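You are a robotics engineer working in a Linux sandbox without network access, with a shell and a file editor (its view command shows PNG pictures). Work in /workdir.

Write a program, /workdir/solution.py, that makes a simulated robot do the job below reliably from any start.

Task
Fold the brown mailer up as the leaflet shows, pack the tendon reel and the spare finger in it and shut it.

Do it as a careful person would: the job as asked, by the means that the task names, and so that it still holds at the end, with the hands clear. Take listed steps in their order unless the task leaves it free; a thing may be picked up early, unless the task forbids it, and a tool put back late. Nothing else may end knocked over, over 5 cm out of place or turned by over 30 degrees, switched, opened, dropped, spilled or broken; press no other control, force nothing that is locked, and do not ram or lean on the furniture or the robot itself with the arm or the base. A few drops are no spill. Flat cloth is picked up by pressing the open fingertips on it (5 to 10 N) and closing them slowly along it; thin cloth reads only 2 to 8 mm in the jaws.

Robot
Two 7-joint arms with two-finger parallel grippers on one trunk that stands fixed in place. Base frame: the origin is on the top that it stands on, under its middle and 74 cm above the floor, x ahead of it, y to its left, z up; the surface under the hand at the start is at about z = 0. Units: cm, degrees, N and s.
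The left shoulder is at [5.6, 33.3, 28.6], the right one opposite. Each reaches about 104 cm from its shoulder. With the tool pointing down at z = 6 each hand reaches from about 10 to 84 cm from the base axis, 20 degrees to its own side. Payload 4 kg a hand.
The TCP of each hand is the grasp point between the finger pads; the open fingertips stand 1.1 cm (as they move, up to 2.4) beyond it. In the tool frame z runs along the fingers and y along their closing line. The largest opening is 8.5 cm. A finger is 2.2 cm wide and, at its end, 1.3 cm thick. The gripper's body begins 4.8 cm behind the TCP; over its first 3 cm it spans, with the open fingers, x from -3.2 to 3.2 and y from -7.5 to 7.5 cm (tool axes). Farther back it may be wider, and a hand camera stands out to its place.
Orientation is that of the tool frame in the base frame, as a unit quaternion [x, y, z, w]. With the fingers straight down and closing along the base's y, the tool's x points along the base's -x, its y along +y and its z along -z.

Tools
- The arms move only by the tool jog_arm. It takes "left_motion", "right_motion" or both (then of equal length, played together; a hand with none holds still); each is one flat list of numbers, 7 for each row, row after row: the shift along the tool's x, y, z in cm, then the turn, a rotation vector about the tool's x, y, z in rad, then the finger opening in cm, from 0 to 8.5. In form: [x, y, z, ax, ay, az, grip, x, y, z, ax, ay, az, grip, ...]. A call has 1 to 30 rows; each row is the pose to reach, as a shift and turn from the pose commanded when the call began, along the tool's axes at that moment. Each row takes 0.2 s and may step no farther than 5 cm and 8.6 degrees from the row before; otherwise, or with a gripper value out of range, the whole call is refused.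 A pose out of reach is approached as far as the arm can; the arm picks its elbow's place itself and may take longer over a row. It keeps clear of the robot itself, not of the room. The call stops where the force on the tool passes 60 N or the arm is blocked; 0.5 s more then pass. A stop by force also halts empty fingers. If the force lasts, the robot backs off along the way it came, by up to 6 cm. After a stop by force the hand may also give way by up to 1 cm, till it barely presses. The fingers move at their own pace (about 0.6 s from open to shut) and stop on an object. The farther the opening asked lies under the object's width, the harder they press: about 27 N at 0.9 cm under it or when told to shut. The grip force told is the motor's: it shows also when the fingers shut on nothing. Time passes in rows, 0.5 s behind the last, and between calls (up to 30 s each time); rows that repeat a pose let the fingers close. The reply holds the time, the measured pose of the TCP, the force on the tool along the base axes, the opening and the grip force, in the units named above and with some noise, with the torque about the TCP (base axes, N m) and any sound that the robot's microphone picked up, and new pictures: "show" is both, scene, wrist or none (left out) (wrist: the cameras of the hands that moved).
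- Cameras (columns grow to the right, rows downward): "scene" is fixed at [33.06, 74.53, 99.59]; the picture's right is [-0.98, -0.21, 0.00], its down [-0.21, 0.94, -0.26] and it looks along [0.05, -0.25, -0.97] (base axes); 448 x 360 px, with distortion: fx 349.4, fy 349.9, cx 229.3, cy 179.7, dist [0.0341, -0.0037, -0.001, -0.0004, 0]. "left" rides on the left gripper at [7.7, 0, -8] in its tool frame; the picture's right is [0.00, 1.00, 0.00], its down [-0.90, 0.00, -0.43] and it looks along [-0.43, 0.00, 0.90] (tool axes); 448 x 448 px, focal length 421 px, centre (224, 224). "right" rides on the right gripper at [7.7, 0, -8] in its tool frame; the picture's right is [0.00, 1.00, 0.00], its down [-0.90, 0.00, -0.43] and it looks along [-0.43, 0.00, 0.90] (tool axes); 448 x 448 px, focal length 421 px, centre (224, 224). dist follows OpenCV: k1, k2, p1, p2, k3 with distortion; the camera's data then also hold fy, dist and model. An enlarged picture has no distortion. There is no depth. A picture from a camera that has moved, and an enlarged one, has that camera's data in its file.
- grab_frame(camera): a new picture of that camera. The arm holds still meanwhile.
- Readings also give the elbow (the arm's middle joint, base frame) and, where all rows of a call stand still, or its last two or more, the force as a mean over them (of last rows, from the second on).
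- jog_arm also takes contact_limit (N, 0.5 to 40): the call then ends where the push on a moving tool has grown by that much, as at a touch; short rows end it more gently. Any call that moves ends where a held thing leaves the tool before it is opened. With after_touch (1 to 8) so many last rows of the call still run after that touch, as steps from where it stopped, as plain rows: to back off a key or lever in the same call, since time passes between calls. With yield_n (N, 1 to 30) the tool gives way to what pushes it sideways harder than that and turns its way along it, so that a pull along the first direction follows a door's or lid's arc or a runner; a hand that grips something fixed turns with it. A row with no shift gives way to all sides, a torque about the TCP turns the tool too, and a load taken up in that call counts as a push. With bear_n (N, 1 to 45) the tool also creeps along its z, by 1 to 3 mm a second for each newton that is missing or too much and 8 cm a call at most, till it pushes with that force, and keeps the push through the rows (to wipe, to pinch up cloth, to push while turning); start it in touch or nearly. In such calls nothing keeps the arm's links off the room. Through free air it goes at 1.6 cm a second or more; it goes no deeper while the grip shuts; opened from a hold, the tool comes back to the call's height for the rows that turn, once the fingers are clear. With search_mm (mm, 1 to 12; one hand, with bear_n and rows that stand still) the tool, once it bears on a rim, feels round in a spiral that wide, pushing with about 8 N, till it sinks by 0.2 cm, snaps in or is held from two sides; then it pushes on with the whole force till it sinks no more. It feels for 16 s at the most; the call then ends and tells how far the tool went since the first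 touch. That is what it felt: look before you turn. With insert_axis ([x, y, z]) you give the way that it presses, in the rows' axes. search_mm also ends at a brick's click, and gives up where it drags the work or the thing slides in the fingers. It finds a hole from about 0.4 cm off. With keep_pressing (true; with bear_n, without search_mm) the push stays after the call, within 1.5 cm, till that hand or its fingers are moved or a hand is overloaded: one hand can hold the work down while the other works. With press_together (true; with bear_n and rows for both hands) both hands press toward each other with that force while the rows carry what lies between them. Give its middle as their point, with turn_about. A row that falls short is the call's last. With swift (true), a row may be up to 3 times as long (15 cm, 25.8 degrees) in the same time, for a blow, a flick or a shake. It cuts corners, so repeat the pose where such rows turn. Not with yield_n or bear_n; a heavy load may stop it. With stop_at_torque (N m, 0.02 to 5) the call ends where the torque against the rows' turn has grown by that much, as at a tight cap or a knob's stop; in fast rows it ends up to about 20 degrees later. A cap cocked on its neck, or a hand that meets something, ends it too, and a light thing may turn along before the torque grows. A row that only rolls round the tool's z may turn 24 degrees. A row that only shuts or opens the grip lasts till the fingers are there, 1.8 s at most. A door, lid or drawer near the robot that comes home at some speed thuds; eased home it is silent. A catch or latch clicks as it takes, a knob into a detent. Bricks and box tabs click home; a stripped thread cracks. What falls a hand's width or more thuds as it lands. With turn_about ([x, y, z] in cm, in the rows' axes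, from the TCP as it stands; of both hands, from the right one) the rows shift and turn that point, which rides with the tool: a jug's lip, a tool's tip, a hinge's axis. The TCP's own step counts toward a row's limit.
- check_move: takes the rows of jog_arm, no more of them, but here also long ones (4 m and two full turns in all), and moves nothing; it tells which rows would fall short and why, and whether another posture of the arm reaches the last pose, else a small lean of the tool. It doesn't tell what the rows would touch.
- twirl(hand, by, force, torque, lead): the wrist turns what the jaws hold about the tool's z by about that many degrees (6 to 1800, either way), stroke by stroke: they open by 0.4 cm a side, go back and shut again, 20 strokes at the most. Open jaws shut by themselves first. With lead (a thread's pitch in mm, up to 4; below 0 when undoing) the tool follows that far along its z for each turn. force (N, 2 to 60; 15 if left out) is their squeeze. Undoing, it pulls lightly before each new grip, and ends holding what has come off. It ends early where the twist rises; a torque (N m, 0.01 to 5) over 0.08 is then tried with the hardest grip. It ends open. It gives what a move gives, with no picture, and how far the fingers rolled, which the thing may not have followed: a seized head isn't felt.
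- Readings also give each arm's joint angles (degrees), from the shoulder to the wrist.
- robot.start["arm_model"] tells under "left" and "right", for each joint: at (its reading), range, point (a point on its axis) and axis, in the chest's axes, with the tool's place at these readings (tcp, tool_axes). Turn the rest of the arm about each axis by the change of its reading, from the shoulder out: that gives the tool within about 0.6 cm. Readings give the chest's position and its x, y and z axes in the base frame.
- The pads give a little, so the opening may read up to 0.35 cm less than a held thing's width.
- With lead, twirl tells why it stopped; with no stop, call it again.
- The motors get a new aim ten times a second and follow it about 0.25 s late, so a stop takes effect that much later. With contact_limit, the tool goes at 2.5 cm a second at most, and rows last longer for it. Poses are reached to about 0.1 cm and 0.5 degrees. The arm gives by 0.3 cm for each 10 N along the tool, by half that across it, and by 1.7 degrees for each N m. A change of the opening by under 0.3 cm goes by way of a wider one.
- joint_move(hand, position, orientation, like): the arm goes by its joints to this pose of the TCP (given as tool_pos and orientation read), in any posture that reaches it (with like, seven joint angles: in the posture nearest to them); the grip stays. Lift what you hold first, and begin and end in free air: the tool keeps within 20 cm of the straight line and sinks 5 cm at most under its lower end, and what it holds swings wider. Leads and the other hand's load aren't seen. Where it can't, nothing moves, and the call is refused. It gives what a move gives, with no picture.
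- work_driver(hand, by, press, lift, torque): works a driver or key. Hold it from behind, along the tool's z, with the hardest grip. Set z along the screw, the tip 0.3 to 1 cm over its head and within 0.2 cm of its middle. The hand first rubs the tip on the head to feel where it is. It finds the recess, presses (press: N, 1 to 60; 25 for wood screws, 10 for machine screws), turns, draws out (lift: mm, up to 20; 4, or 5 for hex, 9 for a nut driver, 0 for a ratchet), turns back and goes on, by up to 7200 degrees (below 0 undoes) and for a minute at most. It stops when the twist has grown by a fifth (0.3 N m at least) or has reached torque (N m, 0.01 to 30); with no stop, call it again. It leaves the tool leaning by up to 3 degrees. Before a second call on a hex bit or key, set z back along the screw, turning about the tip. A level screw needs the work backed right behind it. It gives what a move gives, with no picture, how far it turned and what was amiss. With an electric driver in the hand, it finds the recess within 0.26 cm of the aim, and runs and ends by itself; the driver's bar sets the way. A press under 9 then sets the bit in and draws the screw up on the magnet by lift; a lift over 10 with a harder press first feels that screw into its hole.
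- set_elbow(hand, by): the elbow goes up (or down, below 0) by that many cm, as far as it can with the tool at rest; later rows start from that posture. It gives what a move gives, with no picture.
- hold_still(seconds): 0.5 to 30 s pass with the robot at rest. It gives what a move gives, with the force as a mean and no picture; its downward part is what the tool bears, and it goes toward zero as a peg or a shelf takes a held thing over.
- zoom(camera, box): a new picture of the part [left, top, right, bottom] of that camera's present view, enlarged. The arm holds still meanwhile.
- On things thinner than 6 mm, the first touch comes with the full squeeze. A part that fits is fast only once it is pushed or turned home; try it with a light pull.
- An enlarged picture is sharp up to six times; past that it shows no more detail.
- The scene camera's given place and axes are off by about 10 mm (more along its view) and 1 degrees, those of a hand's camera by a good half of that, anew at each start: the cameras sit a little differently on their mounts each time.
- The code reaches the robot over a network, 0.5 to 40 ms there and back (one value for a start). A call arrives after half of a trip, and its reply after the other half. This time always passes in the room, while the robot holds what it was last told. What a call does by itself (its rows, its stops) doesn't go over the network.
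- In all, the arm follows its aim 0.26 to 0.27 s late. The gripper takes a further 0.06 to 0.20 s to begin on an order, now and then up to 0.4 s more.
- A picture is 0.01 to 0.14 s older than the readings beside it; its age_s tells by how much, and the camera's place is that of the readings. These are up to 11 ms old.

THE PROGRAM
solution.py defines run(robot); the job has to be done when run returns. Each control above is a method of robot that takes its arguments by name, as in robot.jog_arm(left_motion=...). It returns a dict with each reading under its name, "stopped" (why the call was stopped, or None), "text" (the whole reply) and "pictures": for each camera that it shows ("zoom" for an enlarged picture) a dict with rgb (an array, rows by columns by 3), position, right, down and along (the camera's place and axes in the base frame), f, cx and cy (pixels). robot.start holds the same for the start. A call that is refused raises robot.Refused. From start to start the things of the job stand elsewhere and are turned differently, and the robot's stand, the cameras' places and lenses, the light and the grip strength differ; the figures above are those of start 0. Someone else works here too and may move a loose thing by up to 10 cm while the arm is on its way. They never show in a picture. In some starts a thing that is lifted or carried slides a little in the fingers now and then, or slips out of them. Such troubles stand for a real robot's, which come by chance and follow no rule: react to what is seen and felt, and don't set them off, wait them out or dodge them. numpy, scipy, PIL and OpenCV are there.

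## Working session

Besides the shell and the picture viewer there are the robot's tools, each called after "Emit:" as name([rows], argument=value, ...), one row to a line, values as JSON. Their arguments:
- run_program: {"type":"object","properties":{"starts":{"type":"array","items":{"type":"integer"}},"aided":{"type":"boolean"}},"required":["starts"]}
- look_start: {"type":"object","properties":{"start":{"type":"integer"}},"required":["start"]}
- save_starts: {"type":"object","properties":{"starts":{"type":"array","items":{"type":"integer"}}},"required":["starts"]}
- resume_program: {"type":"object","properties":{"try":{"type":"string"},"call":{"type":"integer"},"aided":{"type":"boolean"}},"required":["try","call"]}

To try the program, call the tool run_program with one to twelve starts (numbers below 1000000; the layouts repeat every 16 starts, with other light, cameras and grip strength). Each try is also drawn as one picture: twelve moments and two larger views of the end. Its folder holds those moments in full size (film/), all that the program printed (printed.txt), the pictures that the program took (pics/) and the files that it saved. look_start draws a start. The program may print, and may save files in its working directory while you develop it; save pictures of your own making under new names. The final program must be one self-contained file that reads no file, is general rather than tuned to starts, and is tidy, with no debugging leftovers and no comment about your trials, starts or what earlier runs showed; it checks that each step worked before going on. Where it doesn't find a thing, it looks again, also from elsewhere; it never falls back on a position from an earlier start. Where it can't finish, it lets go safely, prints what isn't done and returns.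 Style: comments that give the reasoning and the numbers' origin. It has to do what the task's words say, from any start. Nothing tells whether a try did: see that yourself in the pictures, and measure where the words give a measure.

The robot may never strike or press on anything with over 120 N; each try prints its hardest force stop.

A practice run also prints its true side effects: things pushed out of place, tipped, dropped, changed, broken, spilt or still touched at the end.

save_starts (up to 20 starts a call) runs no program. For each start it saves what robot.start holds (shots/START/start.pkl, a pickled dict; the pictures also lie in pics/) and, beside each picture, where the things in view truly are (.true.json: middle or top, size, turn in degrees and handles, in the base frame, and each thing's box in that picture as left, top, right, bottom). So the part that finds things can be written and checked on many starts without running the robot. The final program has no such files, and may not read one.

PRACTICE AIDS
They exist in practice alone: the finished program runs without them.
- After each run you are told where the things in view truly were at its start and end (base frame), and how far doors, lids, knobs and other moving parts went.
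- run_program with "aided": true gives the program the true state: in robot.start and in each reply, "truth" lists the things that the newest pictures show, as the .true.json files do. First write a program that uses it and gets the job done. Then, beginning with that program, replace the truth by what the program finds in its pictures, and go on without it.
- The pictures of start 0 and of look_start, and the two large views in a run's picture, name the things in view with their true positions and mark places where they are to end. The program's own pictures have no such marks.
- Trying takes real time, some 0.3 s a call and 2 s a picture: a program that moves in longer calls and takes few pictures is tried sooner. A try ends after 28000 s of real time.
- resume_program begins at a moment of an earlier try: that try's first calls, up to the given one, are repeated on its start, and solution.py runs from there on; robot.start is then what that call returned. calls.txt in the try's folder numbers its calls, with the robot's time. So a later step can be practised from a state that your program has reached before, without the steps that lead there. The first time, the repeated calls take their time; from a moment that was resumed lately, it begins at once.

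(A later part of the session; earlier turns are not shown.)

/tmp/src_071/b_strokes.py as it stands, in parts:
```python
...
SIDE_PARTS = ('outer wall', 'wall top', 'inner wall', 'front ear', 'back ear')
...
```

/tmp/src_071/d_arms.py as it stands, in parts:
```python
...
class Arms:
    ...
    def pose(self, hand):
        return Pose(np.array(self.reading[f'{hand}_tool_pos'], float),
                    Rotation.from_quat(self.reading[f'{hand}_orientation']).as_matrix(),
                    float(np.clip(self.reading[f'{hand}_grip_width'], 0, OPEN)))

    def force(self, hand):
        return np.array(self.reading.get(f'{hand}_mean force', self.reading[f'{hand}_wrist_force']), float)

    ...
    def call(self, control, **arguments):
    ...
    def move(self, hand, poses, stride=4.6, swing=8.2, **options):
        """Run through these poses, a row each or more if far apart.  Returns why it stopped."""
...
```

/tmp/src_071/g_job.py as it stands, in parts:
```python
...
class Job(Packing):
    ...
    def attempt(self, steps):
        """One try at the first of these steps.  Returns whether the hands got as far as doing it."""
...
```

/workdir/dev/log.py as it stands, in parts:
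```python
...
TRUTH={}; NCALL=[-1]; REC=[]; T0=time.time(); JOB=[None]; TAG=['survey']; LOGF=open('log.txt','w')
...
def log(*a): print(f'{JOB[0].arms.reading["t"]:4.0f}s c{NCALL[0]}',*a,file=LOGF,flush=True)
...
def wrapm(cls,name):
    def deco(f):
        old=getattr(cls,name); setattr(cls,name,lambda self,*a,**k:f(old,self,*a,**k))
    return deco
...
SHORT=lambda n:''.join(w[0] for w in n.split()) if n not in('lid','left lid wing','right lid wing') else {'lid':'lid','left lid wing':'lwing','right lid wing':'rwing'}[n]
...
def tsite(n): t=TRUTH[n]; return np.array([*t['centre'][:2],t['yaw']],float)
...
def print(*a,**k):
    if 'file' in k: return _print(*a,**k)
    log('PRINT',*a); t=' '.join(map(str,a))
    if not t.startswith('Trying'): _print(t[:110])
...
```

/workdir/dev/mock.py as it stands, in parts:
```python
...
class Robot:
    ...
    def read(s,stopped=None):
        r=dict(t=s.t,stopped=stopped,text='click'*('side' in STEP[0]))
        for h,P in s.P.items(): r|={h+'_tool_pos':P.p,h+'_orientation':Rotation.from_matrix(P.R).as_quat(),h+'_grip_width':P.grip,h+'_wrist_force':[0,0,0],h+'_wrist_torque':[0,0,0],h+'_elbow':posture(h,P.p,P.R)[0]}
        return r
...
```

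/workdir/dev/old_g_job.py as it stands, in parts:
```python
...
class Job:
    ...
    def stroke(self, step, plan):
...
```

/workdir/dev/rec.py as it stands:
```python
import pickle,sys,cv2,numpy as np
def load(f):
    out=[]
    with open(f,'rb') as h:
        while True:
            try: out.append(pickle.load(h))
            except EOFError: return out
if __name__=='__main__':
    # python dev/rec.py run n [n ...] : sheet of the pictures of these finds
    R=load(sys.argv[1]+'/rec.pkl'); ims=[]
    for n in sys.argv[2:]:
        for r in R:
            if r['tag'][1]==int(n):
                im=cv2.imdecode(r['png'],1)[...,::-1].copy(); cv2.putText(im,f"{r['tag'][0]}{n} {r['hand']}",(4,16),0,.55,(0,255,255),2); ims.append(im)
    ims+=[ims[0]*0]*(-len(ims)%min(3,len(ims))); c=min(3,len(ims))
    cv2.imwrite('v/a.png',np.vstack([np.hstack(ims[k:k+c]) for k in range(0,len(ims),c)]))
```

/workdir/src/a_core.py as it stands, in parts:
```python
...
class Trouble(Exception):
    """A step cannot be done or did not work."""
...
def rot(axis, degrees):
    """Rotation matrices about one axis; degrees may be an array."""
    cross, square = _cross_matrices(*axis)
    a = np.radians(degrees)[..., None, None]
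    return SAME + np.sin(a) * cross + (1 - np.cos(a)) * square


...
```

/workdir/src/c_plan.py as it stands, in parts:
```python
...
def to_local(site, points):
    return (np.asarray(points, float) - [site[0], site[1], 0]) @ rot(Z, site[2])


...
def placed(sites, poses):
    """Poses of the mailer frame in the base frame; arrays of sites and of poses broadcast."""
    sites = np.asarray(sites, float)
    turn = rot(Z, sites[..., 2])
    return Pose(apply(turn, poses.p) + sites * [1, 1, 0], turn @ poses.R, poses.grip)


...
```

Emit:
resume_program(try="071_start31", call=79, aided=true)

```text
start 31: the program ran to its end; ended at 213 s after 46 calls; force stops 0; side effects: wh mailer right inner is still touched; picture: runs/072_start31/film.png
truly, at the start (base frame, cm): brown mailer middle [28.1, 41.9, 0.1], turned -109.0 degrees; tendon reel middle [53.7, 51.0, 0.9], turned 12.0 degrees; brown mailer inside top [28.5, 41.7, 0.3], turned -109.0 degrees; spare finger middle [45.7, 66.3, 1.0], turned 177.0 degrees; brown mailer left inner wall middle [33.9, 59.2, 0.1], turned to -0.0 degrees (shut 90.0, open 0.0); brown mailer left back ear middle [39.0, 49.4, 0.1], turned to 0.0 degrees (shut 90.0, open 0.0); brown mailer left lid wing middle [46.6, 46.1, 0.1], turned to 0.0 degrees (shut 90.0, open 0.0); brown mailer left wall top middle [32.9, 56.1, 0.1], turned to -0.0 degrees (shut 90.0, open 0.0); brown mailer left outer wall middle [31.8, 53.0, 0.1], turned to -0.0 degrees (shut 90.0, open 0.0); brown mailer back wall middle [35.8, 39.3, 0.1], turned to -0.0 degrees (shut 90.0, open 0.0); brown mailer left front ear middle [23.9, 54.5, 0.1], turned to -0.0 degrees (shut 90.0, open 0.0); brown mailer lid middle [43.4, 36.7, 0.1],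 turned to -0.0 degrees (shut 90.0, open 0.0); brown mailer tuck flap middle [50.7, 34.3, 0.1], turned to -0.0 degrees (shut 90.0, open 0.0); brown mailer front wall middle [20.4, 44.5, 0.1], turned to 0.0 degrees (shut 90.0, open 0.0); leaflet middle [61.9, 21.8, 13.3], turned -141.0 degrees; brown mailer right lid wing middle [40.3, 27.3, 0.1], turned to 0.0 degrees (shut 90.0, open 0.0)
truly, at the end (base frame, cm): brown mailer middle [27.9, 42.1, 0.1], turned -108.0 degrees; tendon reel middle [53.7, 51.0, 0.9], turned 12.0 degrees; brown mailer inside top [28.3, 42.0, 0.3], turned -108.0 degrees; spare finger middle [45.7, 66.3, 1.0], turned 177.0 degrees; brown mailer right inner wall middle [22.3, 24.7, 0.1], turned to 0.8 degrees (shut 90.0, open 0.0); brown mailer right wall top middle [23.3, 27.8, 0.1], turned to -0.8 degrees (shut 90.0, open 0.0); brown mailer right outer wall middle [24.3, 31.0, 0.1], turned to -0.0 degrees (shut 90.0, open 0.0); brown mailer right front ear middle [18.8, 33.9, 2.8], turned to -0.9 degrees (shut 90.0, open 0.0); brown mailer tuck flap middle [41.1, 37.9, 16.0], turned to 1.0 degrees (shut 90.0, open 0.0); brown mailer right back ear middle [31.5, 29.8, 2.0], turned to 0.1 degrees (shut 90.0, open 0.0); brown mailer right lid wing middle [35.7, 29.2, 8.9], turned to 0.1 degrees (shut 90.0, open 0.0); brown mailer lid middle [38.7, 38.6, 8.8], turned to 29.0 degrees (shut 90.0, open 0.0); brown mailer left lid wing middle [41.8, 48.1, 8.9], turned to 0.0 degrees (shut 90.0, open 0.0); brown mailer front wall middle [22.1, 44.0, 3.0], turned to 71.1 degrees (shut 90.0, open 0.0); brown mailer back wall middle [34.9, 39.9, 2.1], turned to 41.2 degrees (shut 90.0, open 0.0); brown mailer left back ear middle [38.1, 50.0, 2.0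], turned to 0.0 degrees (shut 90.0, open 0.0)
truly, parts that move: brown mailer left inner wall turns from 90 (shut) to 0 (open) degrees: -0 at the start, -0 to -0 on the way, -0 at the end; brown mailer left back ear turns from 90 (shut) to 0 (open) degrees: 0 at the start, 0 to 0 on the way, 0 at the end; brown mailer left lid wing turns from 90 (shut) to 0 (open) degrees: 0 at the start, 0 to 0 on the way, 0 at the end; brown mailer left wall top turns from 90 (shut) to 0 (open) degrees: -0 at the start, -0 to -0 on the way, -0 at the end; brown mailer left outer wall turns from 90 (shut) to 0 (open) degrees: -0 at the start, -0 to 0.3 on the way, 0.3 at the end; brown mailer back wall turns from 90 (shut) to 0 (open) degrees: -0 at the start, -0.5 to 97.2 on the way, 41.2 at the end; brown mailer left front ear turns from 90 (shut) to 0 (open) degrees: -0 at the start, -1 to -0 on the way, -0.9 at the end; brown mailer lid turns from 90 (shut) to 0 (open) degrees: -0 at the start, -0 to 63.2 on the way, 29 at the end
CRASH   ~~~~~~~~~^^^^^^^^^^^^
  File "solution.py", line 2558, in <lambda>
    old=getattr(cls,name); setattr(
```

```bash
cd /workdir && ./lg runs/072_start31 0 | head -34; ls runs/072_start31/pics
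```

```text
t 138.2 [130.2, 138.3, 138.1]
 138s c79 == 1 raise the back wall [243s] [28.1 41.9 -108.8]
 157s c85 glance1 prior [0.1 0. 0.2] fit [0.1 0. -0.3] 0.90/0.05 free 0.90 
 167s c91 hold right flap [17.6 0. 0.4] lean 20 g 7.14
 167s c91 bend [0.24 0.17 -0.96] [-3.68 27.3 2.66]
 189s c102 start tip [-2.9 27.6 0.7] F [-0. 2. 0.] H [1. -1. 35.] bw=-0 lid=6 tf=1 site [-0.2 0.3 -1.3] z 0.2
 190s c103 0 tip [-2.9 27. 3.7] F [-2. 3. 0.] H [1. -2. 35.] bw=2 lid=15 tf=1 site [-0.2 0.3 -1.3] z 0.1
 191s c104 2 tip [-2.9 25.5 7.5] F [-1. 4. 2.] H [1. -2. 36.] bw=7 lid=22 tf=4 site [-0.2 0.3 -1.3] z 0.1
 192s c105 4 tip [-2.8 23.3 10.8] F [-2. 2. 1.] H [0. -1. 35.] bw=11 lid=31 tf=6 site [-0.2 0.3 -1.3] z 0.1
 193s c106 6 tip [-2.8 20.8 13.8] F [-0. 1. -1.] H [2. -1. 35.] bw=18 lid=35 tf=6 site [-0.2 0.3 -1.3] z 0.1
 194s c107 8 tip [-2.8 17.8 16.3] F [-0. 1. -0.] H [1. -2. 35.] bw=26 lid=38 tf=6 site [-0.2 0.3 -1.3] z 0.1
 195s c108 10 tip [-2.8 14.5 18.1] F [1. 2. 1.] H [2. -1. 35.] bw=32 lid=44 tf=6 site [-0.2 0.3 -1.3] z 0.2
 196s c109 12 tip [-2.8 11.1 19.3] F [1. 1. 1.] H [1. -2. 35.] bw=41 lid=46 tf=6 site [-0.2 0.3 -1.3] z 0.2
 197s c110 14 tip [-3. 7.6 20. ] F [-1. 1. -0.] H [1. -2. 35.] bw=51 lid=46 tf=5 site [-0.2 0.3 -1.3] z 0.2
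 198s c111 16 tip [-3. 5.1 20.2] F [-1. 1. -0.] H [1. -2. 35.] bw=58 lid=46 tf=5 site [-0.2 0.3 -1.3] z 0.2
 199s c112 18 tip [-3.2 2.4 20.1] F [0. 1. 1.] H [1. -1. 35.] bw=66 lid=46 tf=5 site [-0.2 0.3 -1.3] z 0.2
 200s c113 20 tip [-3.2 -0.4 19.4] F [-1. 1. 1.] H [2. -2. 34.] bw=74 lid=46 tf=5 site [-0.2 0.3 -1.3] z 0.1
 201s c114 22 tip [-3.1 -3.6 18.2] F [1. 1. 0.] H [0. -1. 36.] bw=77 lid=51 tf=4 site [-0.2 0.3 -1.3] z 0.1
 202s c115 24 tip [-3.1 -6.5 16.2] F [1. 0. 0.] H [1. -2. 36.] bw=83 lid=56 tf=4 site [-0.2 0.3 -1.3] z 0.1
 203s c116 26 tip [-3.1 -9. 13.9] F [0. 1. 1.] H [1. -1. 36.] bw=90 lid=60 tf=4 site [-0.2 0.3 -1.3] z 0.1
 204s c117 28 tip [-3.1 -11.1 11.1] F [-0. 1. -0.] H [1. -3. 36.] bw=97 lid=63 tf=4 site [-0.2 0.3 -1.3] z 0.1
 205s c118 30 tip [-3.1 -11.1 11.1] F [-0. -0. 1.] H [1. -1. 35.] bw=97 lid=63 tf=4 site [-0.2 0.3 -1.3] z 0.1
 206s c119 32 tip [-3.1 -11.1 11.1] F [-0. -1. 1.] H [1. -2. 35.] bw=97 lid=63 tf=4 site [-0.2 0.3 -1.3] z 0.1
 207s c120 34 tip [-3. -7.6 15.4] F [-1. -1. 0.] H [0. -2. 34.] bw=84 lid=58 tf=4 site [-0.2 0.3 -1.3] z 0.1
 208s c121 36 tip [-3.2 -2.9 18.5] F [0. 1. 1.] H [1. -1. 36.] bw=72 lid=53 tf=4 site [-0.2 0.3 -1.3] z 0.1
 209s c122 38 tip [-3.1 1.8 20. ] F [0. 1. 1.] H [1. -2. 35.] bw=60 lid=48 tf=3 site [-0.2 0.3 -1.3] z 0.2
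 210s c123 40 tip [-3. 6. 20.1] F [-0. 0. 0.] H [1. -2. 35.] bw=47 lid=32 tf=1 site [-0.2 0.3 -1.3] z 0.1
 211s c124 42 tip [-2.8 11. 19.3] F [-0. -1. 0.] H [1. -1. 35.] bw=46 lid=31 tf=1 site [-0.2 0.3 -1.3] z 0.1
 212s c125 44 tip [-2.8 14.8 23.5] F [0. -0. -0.] H [1. -2. 35.] bw=41 lid=29 tf=1 site [-0.2 0.3 -1.3] z 0.1
Traceback (most recent call last):
 File "solution.py", line 2692, in run
 P.runcall(_run,robot) if P else _run(robot)
 ~~~~^^^^^^^
 File "solution.py", line 2536, in run
106_left.json
106_left.png
107_right.json
107_right.png
128_scene.json
128_scene.png
130_scene.json
130_scene.png
132_scene.json
132_scene.png
134_scene.json
134_scene.png
136_scene.json
136_scene.png
138_scene.json
138_scene.png
140_scene.json
140_scene.png
142_scene.json
142_scene.png
144_scene.json
144_scene.png
146_scene.json
146_scene.png
148_scene.json
148_scene.png
150_scene.json
150_scene.png
```

```bash
cd /workdir && for s in 16 17 19 20 23 24 27; do echo "#### $s"; ./lg runs/071_start$s 7 190 | awk '/== 11/{exit} {print}' | grep -v "glance\|hold\|slide" | sed 's/prior \[[^]]*\] //' | cut -d' ' -f3- | head -14; done
cat > dev/x4.py <<'E'
def variant():
    f='/tmp/variant'; v=open(f).read().split(); open(f,'w').write(' '.join(v[1:])); log('VARIANT',v[0]); return v[0]
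def st(j,hand,side,tag):
    a=j.arms; F=a.force(hand)@rot(Z,j.site[2]); P=a.pose(hand); gf=a.reading[f'{hand}_gripper_force']
    T=TRUTH; tip=to_local(tsite('brown mailer'),P.p+P.R[:,2]*2.4)
    log(tag,'tip',tip.round(2),'F',F.round(0),f'g {P.grip:.2f} {gf:.0f}N',' '.join(f'{SHORT(k)}={T[k]["now"]:.0f}' for k in [f'{side} {p}' for p in SIDE_PARTS]+['back wall','front wall'] if k in T),'clicks',a.clicks)
@wrapm(Bending,'bend')
def _(old,self,step,plan):
    arms,hand=self.arms,plan.worker; path=[placed(self.site,p) for p in plan.stroke]; V=variant(); S=step.subject
    arms.call('grab_frame',camera='scene'); log('axis',plan.stroke[2].R[:,2],plan.stroke[2].p)
    arms.move(hand,[path[1]],contact_limit=5); n=len(path); st(self,hand,S,'pre')
    k=2
    for m in (5,4,3,2,2,2,1,1,1,1,1,1,2,4,5,4):
        arms.move(hand,path[k:k+m]); k+=m; st(self,hand,S,f'r{k}/{n}')
    raise Trouble('dev')
Job.do=lambda self,steps: self.attempt(steps)
Job.back_off=Job.rise=lambda s:None
E
echo "a a a" > /tmp/variant; ./rs 071_start27:8,071_start24:8,071_start20:8 dev/x4.py
```

```text
#### 16
c277 == 7 raise the right side [2798s] [35.5 38.6 51.8]
c280 bend left m 2.1 axis [0.3 -0. 1. ] cam [0. -1. -0.] tip [17.4 -2.4 -0.8]
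c290 find20 err [0. -0.1 -0.1] 0.98/0.05 row=43(41) rwt=15(25) riw=11(5) 
c290 == 8 roll in and lock the right side [2980s] [35.5 38.7 51.9]
c291 bend left m 1.2 axis [-0. -0. 1.] cam [0. -1. 0.] tip [18.4 0. 7.7]
c294 heard ['heard: click']
c298 find21 err [0. 0. -0.2] 0.98/0.04 row=90(90) rwt=90(83) riw=90(96) 
c298 == 9 raise the left side [3134s] [35.5 38.7 51.8]
c308 bend right m 1.5 axis [-0.3 -0. 1. ] cam [0. -1. 0.] tip [-17.4 -2.4 -0.8]
find23 err [0.3 0.1 -0.1] 0.97/0.06 rwt=90(83) riw=90(96) low=45(42) lwt=14(24) liw=10(4) 
== 10 roll in and lock the left side [3354s] [35.6 38.8 51.9]
bend right m 1.2 axis [-0. -0.2 1. ] cam [0. -1. -0.2] tip [-18.4 1.1 8. ]
find24 err [0.2 0. -0.2] 0.97/0.05 rwt=90(83) riw=90(96) low=90(90) lwt=90(76) liw=90(104) 
bend left m 3.0 axis [-0. -0.3 1. ] cam [1. 0. 0.] tip [-8.4 0.5 6.5]
#### 17
c212 == 7 raise the right side [2455s] [32.5 37.7 -266.8]
c213 bend left m 1.8 axis [0.3 -0. 1. ] cam [0. -1. -0.] tip [17.4 2.4 -0.8]
c223 find17 err [-0.1 0. 0.5] 0.97/0.05 row=43(41) rwt=18(26) riw=11(5) 
c223 == 8 roll in and lock the right side [2610s] [32.4 37.5 -266.5]
c224 bend left m 1.2 axis [-0. -0.2 1. ] cam [0. -1. -0.2] tip [18.4 2.3 8. ]
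c231 find18 err [-0.1 0. 0.3] 0.96/0.05 row=90(90) rwt=90(80) riw=90(99) 
c236 bend left m 3.0 axis [-0. -0. 1.] cam [1. 0. 0.] tip [8.4 0. 6.3]
c239 heard ['heard: click']
c245 find20 err [0. 0. 0.3] 0.95/0.04 row=90(90) rwt=90(89) riw=90(90) 
c245 == 9 raise the left side [2872s] [32.4 37.7 -266.7]
c251 bend right m 1.4 axis [-0.3 -0. 1. ] cam [0. -1. 0.] tip [-17.4 2.4 -0.8]
c261 find22 err [0.2 0. 0.3] 0.96/0.06 low=41(40) lwt=19(25) liw=12(5) 
c261 == 10 roll in and lock the left side [3028s] [32.5 37.9 -266.7]
c262 bend right m 1.2 axis [-0. -0. 1.] cam [0. -1. 0.] tip [-18.4 1.2 7.7]
#### 19
c214 == 7 raise the right side [2348s] [33.6 27.7 32.5]
c215 bend left m 2.1 axis [0.3 -0. 1. ] cam [0. 1. -0.] tip [17.4 2.4 -0.8]
c226 find17 err [0.1 0. -0.4] 0.98/0.05 row=43(41) rwt=19(28) riw=12(5) 
c226 == 8 roll in and lock the right side [2541s] [33.4 27.8 32.6]
c228 bend left m 1.0 axis [-0. 0.2 1. ] cam [0. -1. 0.2] tip [18.4 0.1 8. ]
c239 find18 err [0.1 0. -0.4] 0.95/0.04 row=90(90) rwt=90(73) riw=90(106) 
c245 bend left m 3.0 axis [-0. -0. 1.] cam [1. 0. 0.] tip [8.4 0. 6.3]
c248 heard ['heard: click']
c254 find20 err [0. -0.1 0. ] 0.97/0.04 row=90(90) rwt=90(87) riw=90(92) 
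c254 == 9 raise the left side [2867s] [33.3 27.7 33. ]
c260 bend right m 2.0 axis [-0.3 -0. 1. ] cam [0. 1. 0.] tip [-17.4 -2.4 -0.8]
c270 find22 err [-0.3 0.1 0.2] 0.98/0.05 low=40(40) lwt=19(22) liw=12(9) 
c270 == 10 roll in and lock the left side [3030s] [33.3 28.1 33.2]
c271 bend right m 1.2 axis [-0. -0.2 1. ] cam [0. 1. 0.2] tip [-18.4 2.3 8. ]
#### 20
c228 == 7 raise the right side [2440s] [28.5 38.9 122.4]
c229 bend left m 1.9 axis [0.3 -0.2 0.9] cam [-0.1 -1. -0.2] tip [17.5 -1.2 -0.6]
c240 find18 err [0. 0.1 0.7] 0.98/0.06 row=43(40) rwt=17(29) riw=12(4) 
c240 == 8 roll in and lock the right side [2637s] [28.5 39. 122.7]
c241 bend left m 1.2 axis [-0. -0.2 1. ] cam [0. -1. -0.2] tip [18.4 1.1 8. ]
c249 find19 err [-0.1 0.1 -0.5] 0.97/0.06 row=49(49) rwt=76(52) riw=15(41) 
c251 bend left m 1.2 axis [0.5 -0.2 0.8] cam [-0.1 -1. -0.2] tip [8.8 2.5 5.2]
c253 heard ['heard: click']
c261 find20 err [-0.1 0.2 -0.5] 0.98/0.05 row=90(90) rwt=90(86) riw=90(94) 
c261 == 9 raise the left side [3018s] [28.4 38.9 122.5]
c272 bend right m 1.9 axis [-0.3 -0. 1. ] cam [0. -1. 0.] tip [-17.4 2.4 -0.8]
c282 find22 err [0.1 0.2 0.7] 0.96/0.05 low=43(42) lwt=18(27) liw=11(4) 
c282 == 10 roll in and lock the left side [3220s] [28.2 38.9 122.7]
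c283 bend right m 1.2 axis [-0. 0.2 1. ] cam [0. -1. 0.2] tip [-18.4 -1.1 8. ]
#### 23
c231 == 7 raise the right side [2572s] [34.6 31.3 38.4]
c234 bend left m 2.1 axis [0.3 -0. 1. ] cam [0. 1. -0.] tip [17.4 -2.4 -0.8]
c244 find19 err [-0.1 -0.1 0.1] 0.99/0.05 row=41(41) rwt=18(24) riw=10(4) 
c244 == 8 roll in and lock the right side [2766s] [34.4 31.3 38.1]
c245 bend left m 1.2 axis [-0. -0. 1.] cam [0. -1. 0.] tip [18.4 1.2 7.7]
c252 find20 err [-0.1 -0.2 0.2] 0.98/0.05 row=90(90) rwt=90(76) riw=90(104) 
c257 bend left m 3.0 axis [-0. -0. 1.] cam [1. 0. 0.] tip [8.4 0. 6.3]
c260 heard ['heard: click']
c268 find22 err [-0.1 -0.1 0.3] 0.97/0.04 row=90(90) rwt=90(88) riw=90(91) 
c268 == 9 raise the left side [3066s] [34.6 31.3 38.3]
c275 bend right m 1.8 axis [-0.3 -0. 1. ] cam [0. 1. 0.] tip [-17.4 -2.4 -0.8]
c292 find24 err [0.1 0. 0.2] 0.98/0.05 low=43(42) lwt=18(24) liw=11(6) 
c292 == 10 roll in and lock the left side [3281s] [34.7 31.4 38.2]
bend right m 1.2 axis [-0. -0.2 1. ] cam [0. 1. 0.2] tip [-18.4 2.3 8. ]
#### 24
c223 == 7 raise the right side [2557s] [23.9 48.9 -67.7]
c237 find19 err [0.1 0. 0.6] 0.98/0.04 
c246 bend right m 1.3 axis [0.3 -0. 1. ] cam [0. -1. -0.] tip [17.4 2.4 -0.8]
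c256 find21 err [0.1 0. -0.2] 0.98/0.05 row=43(41) rwt=19(28) riw=12(4) 
c256 == 8 roll in and lock the right side [2877s] [29.9 40. -97.2]
c257 bend right m 1.0 axis [-0. -0. 1.] cam [0. -1. 0.] tip [18.4 -1.2 7.7]
c265 find22 err [0. 0.1 -0.3] 0.96/0.07 rbe=90(80) row=48(50) rwt=83(41) riw=14(62) 
c280 find24 err [0. 0. 0.] 0.96/0.04 rwt=84(40) riw=16(62) 
bend right m 1.2 axis [0.5 -0.2 0.8] cam [0.1 1. 0.2] tip [8.9 2.5 5.1]
find26 err [0. -0.1 0.3] 0.94/0.07 rbe=89(80) row=50(51) rwt=88(40) riw=22(67) 
bend right m 1.2 axis [0.5 -0.2 0.8] cam [0.1 1. 0.2] tip [8.8 1.3 5.3]
find27 err [0. -0.1 0.3] 0.97/0.07 rbe=90(80) row=49(51) rwt=89(40) riw=15(68) 
bend right m 1.2 axis [0.5 -0.2 0.8] cam [0.1 1. 0.2] tip [8.8 0.1 5.2]
find28 err [0. -0.1 0.3] 0.96/0.07 rbe=90(80) row=50(51) rwt=89(40) riw=23(69) 
#### 27
c241 == 7 raise the right side [2545s] [30.3 26.8 46.9]
c242 bend left m 1.7 axis [0.3 -0. 1. ] cam [0. 1. -0.] tip [17.4 -2.4 -0.8]
c252 find19 err [-0.1 0.1 -0.1] 0.99/0.05 row=36(37) rwt=19(12) riw=13(21) 
c252 == 8 roll in and lock the right side [2700s] [30.3 27. 46.9]
c253 bend left m 1.2 axis [-0. -0. 1.] cam [0. -1. 0.] tip [18.4 -1.2 7.7]
c260 find20 err [0. 0.1 0. ] 0.98/0.06 rbe=90(80) row=49(51) rwt=83(31) riw=14(70) 
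c262 bend left m 1.2 axis [0.5 -0.2 0.8] cam [-0.1 -1. -0.2] tip [8.8 2.5 5.2]
c271 find21 err [0.1 0. 0.2] 0.95/0.06 rbe=87(80) row=48(51) rwt=88(32) riw=14(71) 
c273 bend left m 1.2 axis [0.5 -0. 0.8] cam [0. 1. -0.] tip [8.8 -1.2 4.9]
find22 err [-0.1 0.2 -0.2] 0.97/0.06 rbe=90(80) lfe=95(87) row=48(51) rwt=85(32) riw=16(71) 
bend left m 1.1 axis [0.5 -0.2 0.8] cam [0.1 1. 0.2] tip [8.9 2.5 5.1]
find23 err [0.1 0.1 0. ] 0.98/0.06 rbe=90(80) lfe=95(87) row=51(51) rwt=77(32) riw=16(72) 
bend left m 1.2 axis [0.5 -0.2 0.8] cam [-0.1 -1. -0.2] tip [8.7 1.3 5.3]
find24 err [0.1 0.1 0.1] 0.99/0.06 rbe=90(80) lfe=95(87) row=51(51) rwt=76(32) riw=16(72) 
resume 071_start27 call 252 864.5
resume 071_start24 call 256 873.1
resume 071_start20 call 240 764.6
```

Emit:
resume_program(try="071_start24", call=256, aided=true)

```text
start 24: the program ran to its end; ended at 848 s after 1 calls; force stops 1, the hardest at 70 N; side effects: none; picture: runs/073_start24/film.png
truly, at the start (base frame, cm): brown mailer middle [21.5, 45.5, 0.1], turned -120.0 degrees; tendon reel middle [47.4, 50.9, 0.9], turned -120.0 degrees; brown mailer inside top [21.9, 45.3, 0.3], turned -120.0 degrees; spare finger middle [42.9, 65.3, 1.0], turned 176.0 degrees; leaflet middle [51.0, 6.7, 13.3], turned -138.0 degrees; silica gel jar middle [65.1, 72.1, 21.9], turned -135.0 degrees; lid middle [65.1, 72.1, 27.4], turned -135.0 degrees; brown mailer left lid wing middle [40.5, 46.1, 0.1], turned to 0.0 degrees (shut 90.0, open 0.0); brown mailer left back ear middle [33.8, 50.8, 0.1], turned to 0.0 degrees (shut 90.0, open 0.0); brown mailer left inner wall middle [30.6, 61.4, 0.1], turned to -0.0 degrees (shut 90.0, open 0.0); brown mailer left wall top middle [29.0, 58.6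, 0.1], turned to -0.0 degrees (shut 90.0, open 0.0); brown mailer left outer wall middle [27.4, 55.7, 0.1], turned to -0.0 degrees (shut 90.0, open 0.0); brown mailer lid middle [35.5, 37.5, 0.1], turned to -0.0 degrees (shut 90.0, open 0.0); brown mailer back wall middle [28.6, 41.5, 0.1], turned to -0.0 degrees (shut 90.0, open 0.0); desiccant pot middle [72.1, 82.0, 17.8], turned -135.0 degrees; brown mailer tuck flap middle [42.2, 33.6, 0.1], turned to -0.0 degrees (shut 90.0, open 0.0)
truly, at the end (base frame, cm): brown mailer middle [23.2, 45.2, 0.1], turned -121.0 degrees; tendon reel middle [47.4, 50.9, 0.9], turned -120.0 degrees; brown mailer inside top [23.5, 45.0, 0.3], turned -121.0 degrees; spare finger middle [42.9, 65.3, 1.0], turned 176.0 degrees; brown mailer left lid wing middle [42.2, 45.4, 0.1], turned to 0.5 degrees (shut 90.0, open 0.0); brown mailer tuck flap middle [43.6, 33.0, 0.1], turned to -0.0 degrees (shut 90.0, open 0.0); brown mailer lid middle [37.1, 36.9, 0.1], turned to -0.0 degrees (shut 90.0, open 0.0); brown mailer back wall middle [30.2, 41.0, 0.1], turned to 0.0 degrees (shut 90.0, open 0.0); brown mailer right lid wing middle [32.0, 28.3, 0.1], turned to 0.3 degrees (shut 90.0, open 0.0); brown mailer right back ear middle [24.6, 31.9, 0.1], turned to 0.4 degrees (shut 90.0, open 0.0); brown mailer left inner wall middle [32.5, 60.9, 0.1], turned to 0.0 degrees (shut 90.0, open 0.0); brown mailer right outer wall middle [17.1, 35.1, 0.1], turned to 0.1 degrees (shut 90.0, open 0.0); brown mailer right wall top middle [15.5, 32.2, 0.1], turned to -0.0 degrees (shut 90.0, open 0.0); brown mailer right inner wall middle [13.8, 29.5, 0.1], turned to 0.0 degrees (shut 90.0, open 0.0); brown mailer left front ear middle [21.7,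 58.4, 0.1], turned to 0.1 degrees (shut 90.0, open 0.0); brown mailer front wall middle [16.2, 49.3, 0.1], turned to 0.2 degrees (shut 90.0, open 0.0)
truly, parts that move: brown mailer left lid wing turns from 90 (shut) to 0 (open) degrees: 0 at the start, 0 to 0.5 on the way, 0.5 at the end; brown mailer left back ear turns from 90 (shut) to 0 (open) degrees: 0 at the start, 0 to 0.3 on the way, 0.3 at the end; brown mailer left inner wall turns from 90 (shut) to 0 (open) degrees: -0 at the start, -0 to -0 on the way, 0 at the end; brown mailer left wall top turns from 90 (shut) to 0 (open) degrees: -0 at the start, -0 to -0 on the way, 0 at the end; brown mailer left outer wall turns from 90 (shut) to 0 (open) degrees: -0 at the start, -0 to -0 on the way, 0 at the end; brown mailer lid turns from 90 (shut) to 0 (open) degrees: -0 at the start, -0 to 0.2 on the way, -0 at the end; brown mailer back wall turns from 90 (shut) to 0 (open) degrees: -0 at the start, -0 to -0 on the way, 0 at the end; brown mailer tuck flap turns from 90 (shut) to 0 (open) degrees: -0 at the start, -0 to -0 on the way, -0 at the end
Giving up: the left hand did not get where it was sent (out of reach). Not done: roll in and lock the right si
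```

```bash
cd /workdir; ./lg runs/073_start24 0 
```

```text
t 839.7 [864.5, 873.1, 764.6]
 848s c253 TROUBLE the left hand did not get where it was sent (out of reach)
 848s c253 PRINT Giving up: the left hand did not get where it was sent (out of reach). Not done: roll in and lock the right side; raise the left side
 848s c253 end [1011s, cpu 5] lwing=0 tf=-0 lid=-0 riw=21 lbe=0 rwt=12 bw=0 row=0 rwing=0 rfe=85 rbe=78 fw=0 low=0 lwt=0 liw=0 lfe=0
```

```bash
cd /workdir && cat > /tmp/q.py <<'E'
import sys,re,pickle
sys.path.insert(0,'/workdir/dev')
from rec import load
import numpy as np
for s in (16,17,19,20,23,24,27):
    run=f'runs/071_start{s}'; R=load(run+'/rec.pkl'); L=open(run+'/log.txt').read()
    for k,side in((8,'right'),(10,'left')):
        try: D=pickle.load(open(f'{run}/state{k}.pkl','rb'))
        except: continue
        T=D['truth']; g=lambda n:round(T[n]['now'])
        seg=L.split(f'== {k} ')[1]; m=re.search(r'find\d+.*?(%sow=.*)'%side[0],seg); b=re.search(r'bend.*',seg)[0]
        print(s,side[0],'bw',g('back wall'),'fw',g('front wall'),'ears',g(side+' back ear'),g(side+' front ear'),'wt/iw',g(side+' wall top'),g(side+' inner wall'),'->',re.findall(r'\((\d+)\)',m[1]),re.sub(r'\s+',' ',b[b.index('axis'):]))
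E
python /tmp/q.py
```

```text
16 r bw 84 fw 90 ears 79 86 wt/iw 25 5 -> ['90', '83', '96'] axis [-0. -0. 1.] cam [ 0. -1. 0.] tip [18.4 0. 7.7]
16 l bw 83 fw 90 ears 81 86 wt/iw 24 4 -> ['90', '76', '104'] axis [-0. -0.2 1. ] cam [ 0. -1. -0.2] tip [-18.4 1.1 8. ]
17 r bw 83 fw 90 ears 80 86 wt/iw 26 5 -> ['90', '80', '99'] axis [-0. -0.2 1. ] cam [ 0. -1. -0.2] tip [18.4 2.3 8. ]
17 l bw 83 fw 90 ears 84 86 wt/iw 25 5 -> ['90', '77', '102'] axis [-0. -0. 1.] cam [ 0. -1. 0.] tip [-18.4 1.2 7.7]
19 r bw 82 fw 90 ears 77 87 wt/iw 28 5 -> ['90', '73', '106'] axis [-0. 0.2 1. ] cam [ 0. -1. 0.2] tip [18.4 0.1 8. ]
19 l bw 83 fw 90 ears 82 85 wt/iw 22 9 -> ['90', '76', '103'] axis [-0. -0.2 1. ] cam [0. 1. 0.2] tip [-18.4 2.3 8. ]
20 r bw 88 fw 90 ears 86 86 wt/iw 29 4 -> ['49', '52', '41'] axis [-0. -0.2 1. ] cam [ 0. -1. -0.2] tip [18.4 1.1 8. ]
20 l bw 87 fw 90 ears 85 86 wt/iw 27 4 -> ['50', '52', '41'] axis [-0. 0.2 1. ] cam [ 0. -1. 0.2] tip [-18.4 -1.1 8. ]
23 r bw 84 fw 90 ears 78 87 wt/iw 24 4 -> ['90', '76', '104'] axis [-0. -0. 1.] cam [ 0. -1. 0.] tip [18.4 1.2 7.7]
23 l bw 83 fw 89 ears 86 86 wt/iw 24 6 -> ['51', '46', '64'] axis [-0. -0.2 1. ] cam [0. 1. 0.2] tip [-18.4 2.3 8. ]
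24 r bw 79 fw 90 ears 80 86 wt/iw 28 4 -> ['50', '41', '62'] axis [-0. -0. 1.] cam [ 0. -1. 0.] tip [18.4 -1.2 7.7]
27 r bw 83 fw 90 ears 78 85 wt/iw 12 21 -> ['51', '31', '70'] axis [-0. -0. 1.] cam [ 0. -1. 0.] tip [18.4 -1.2 7.7]
```

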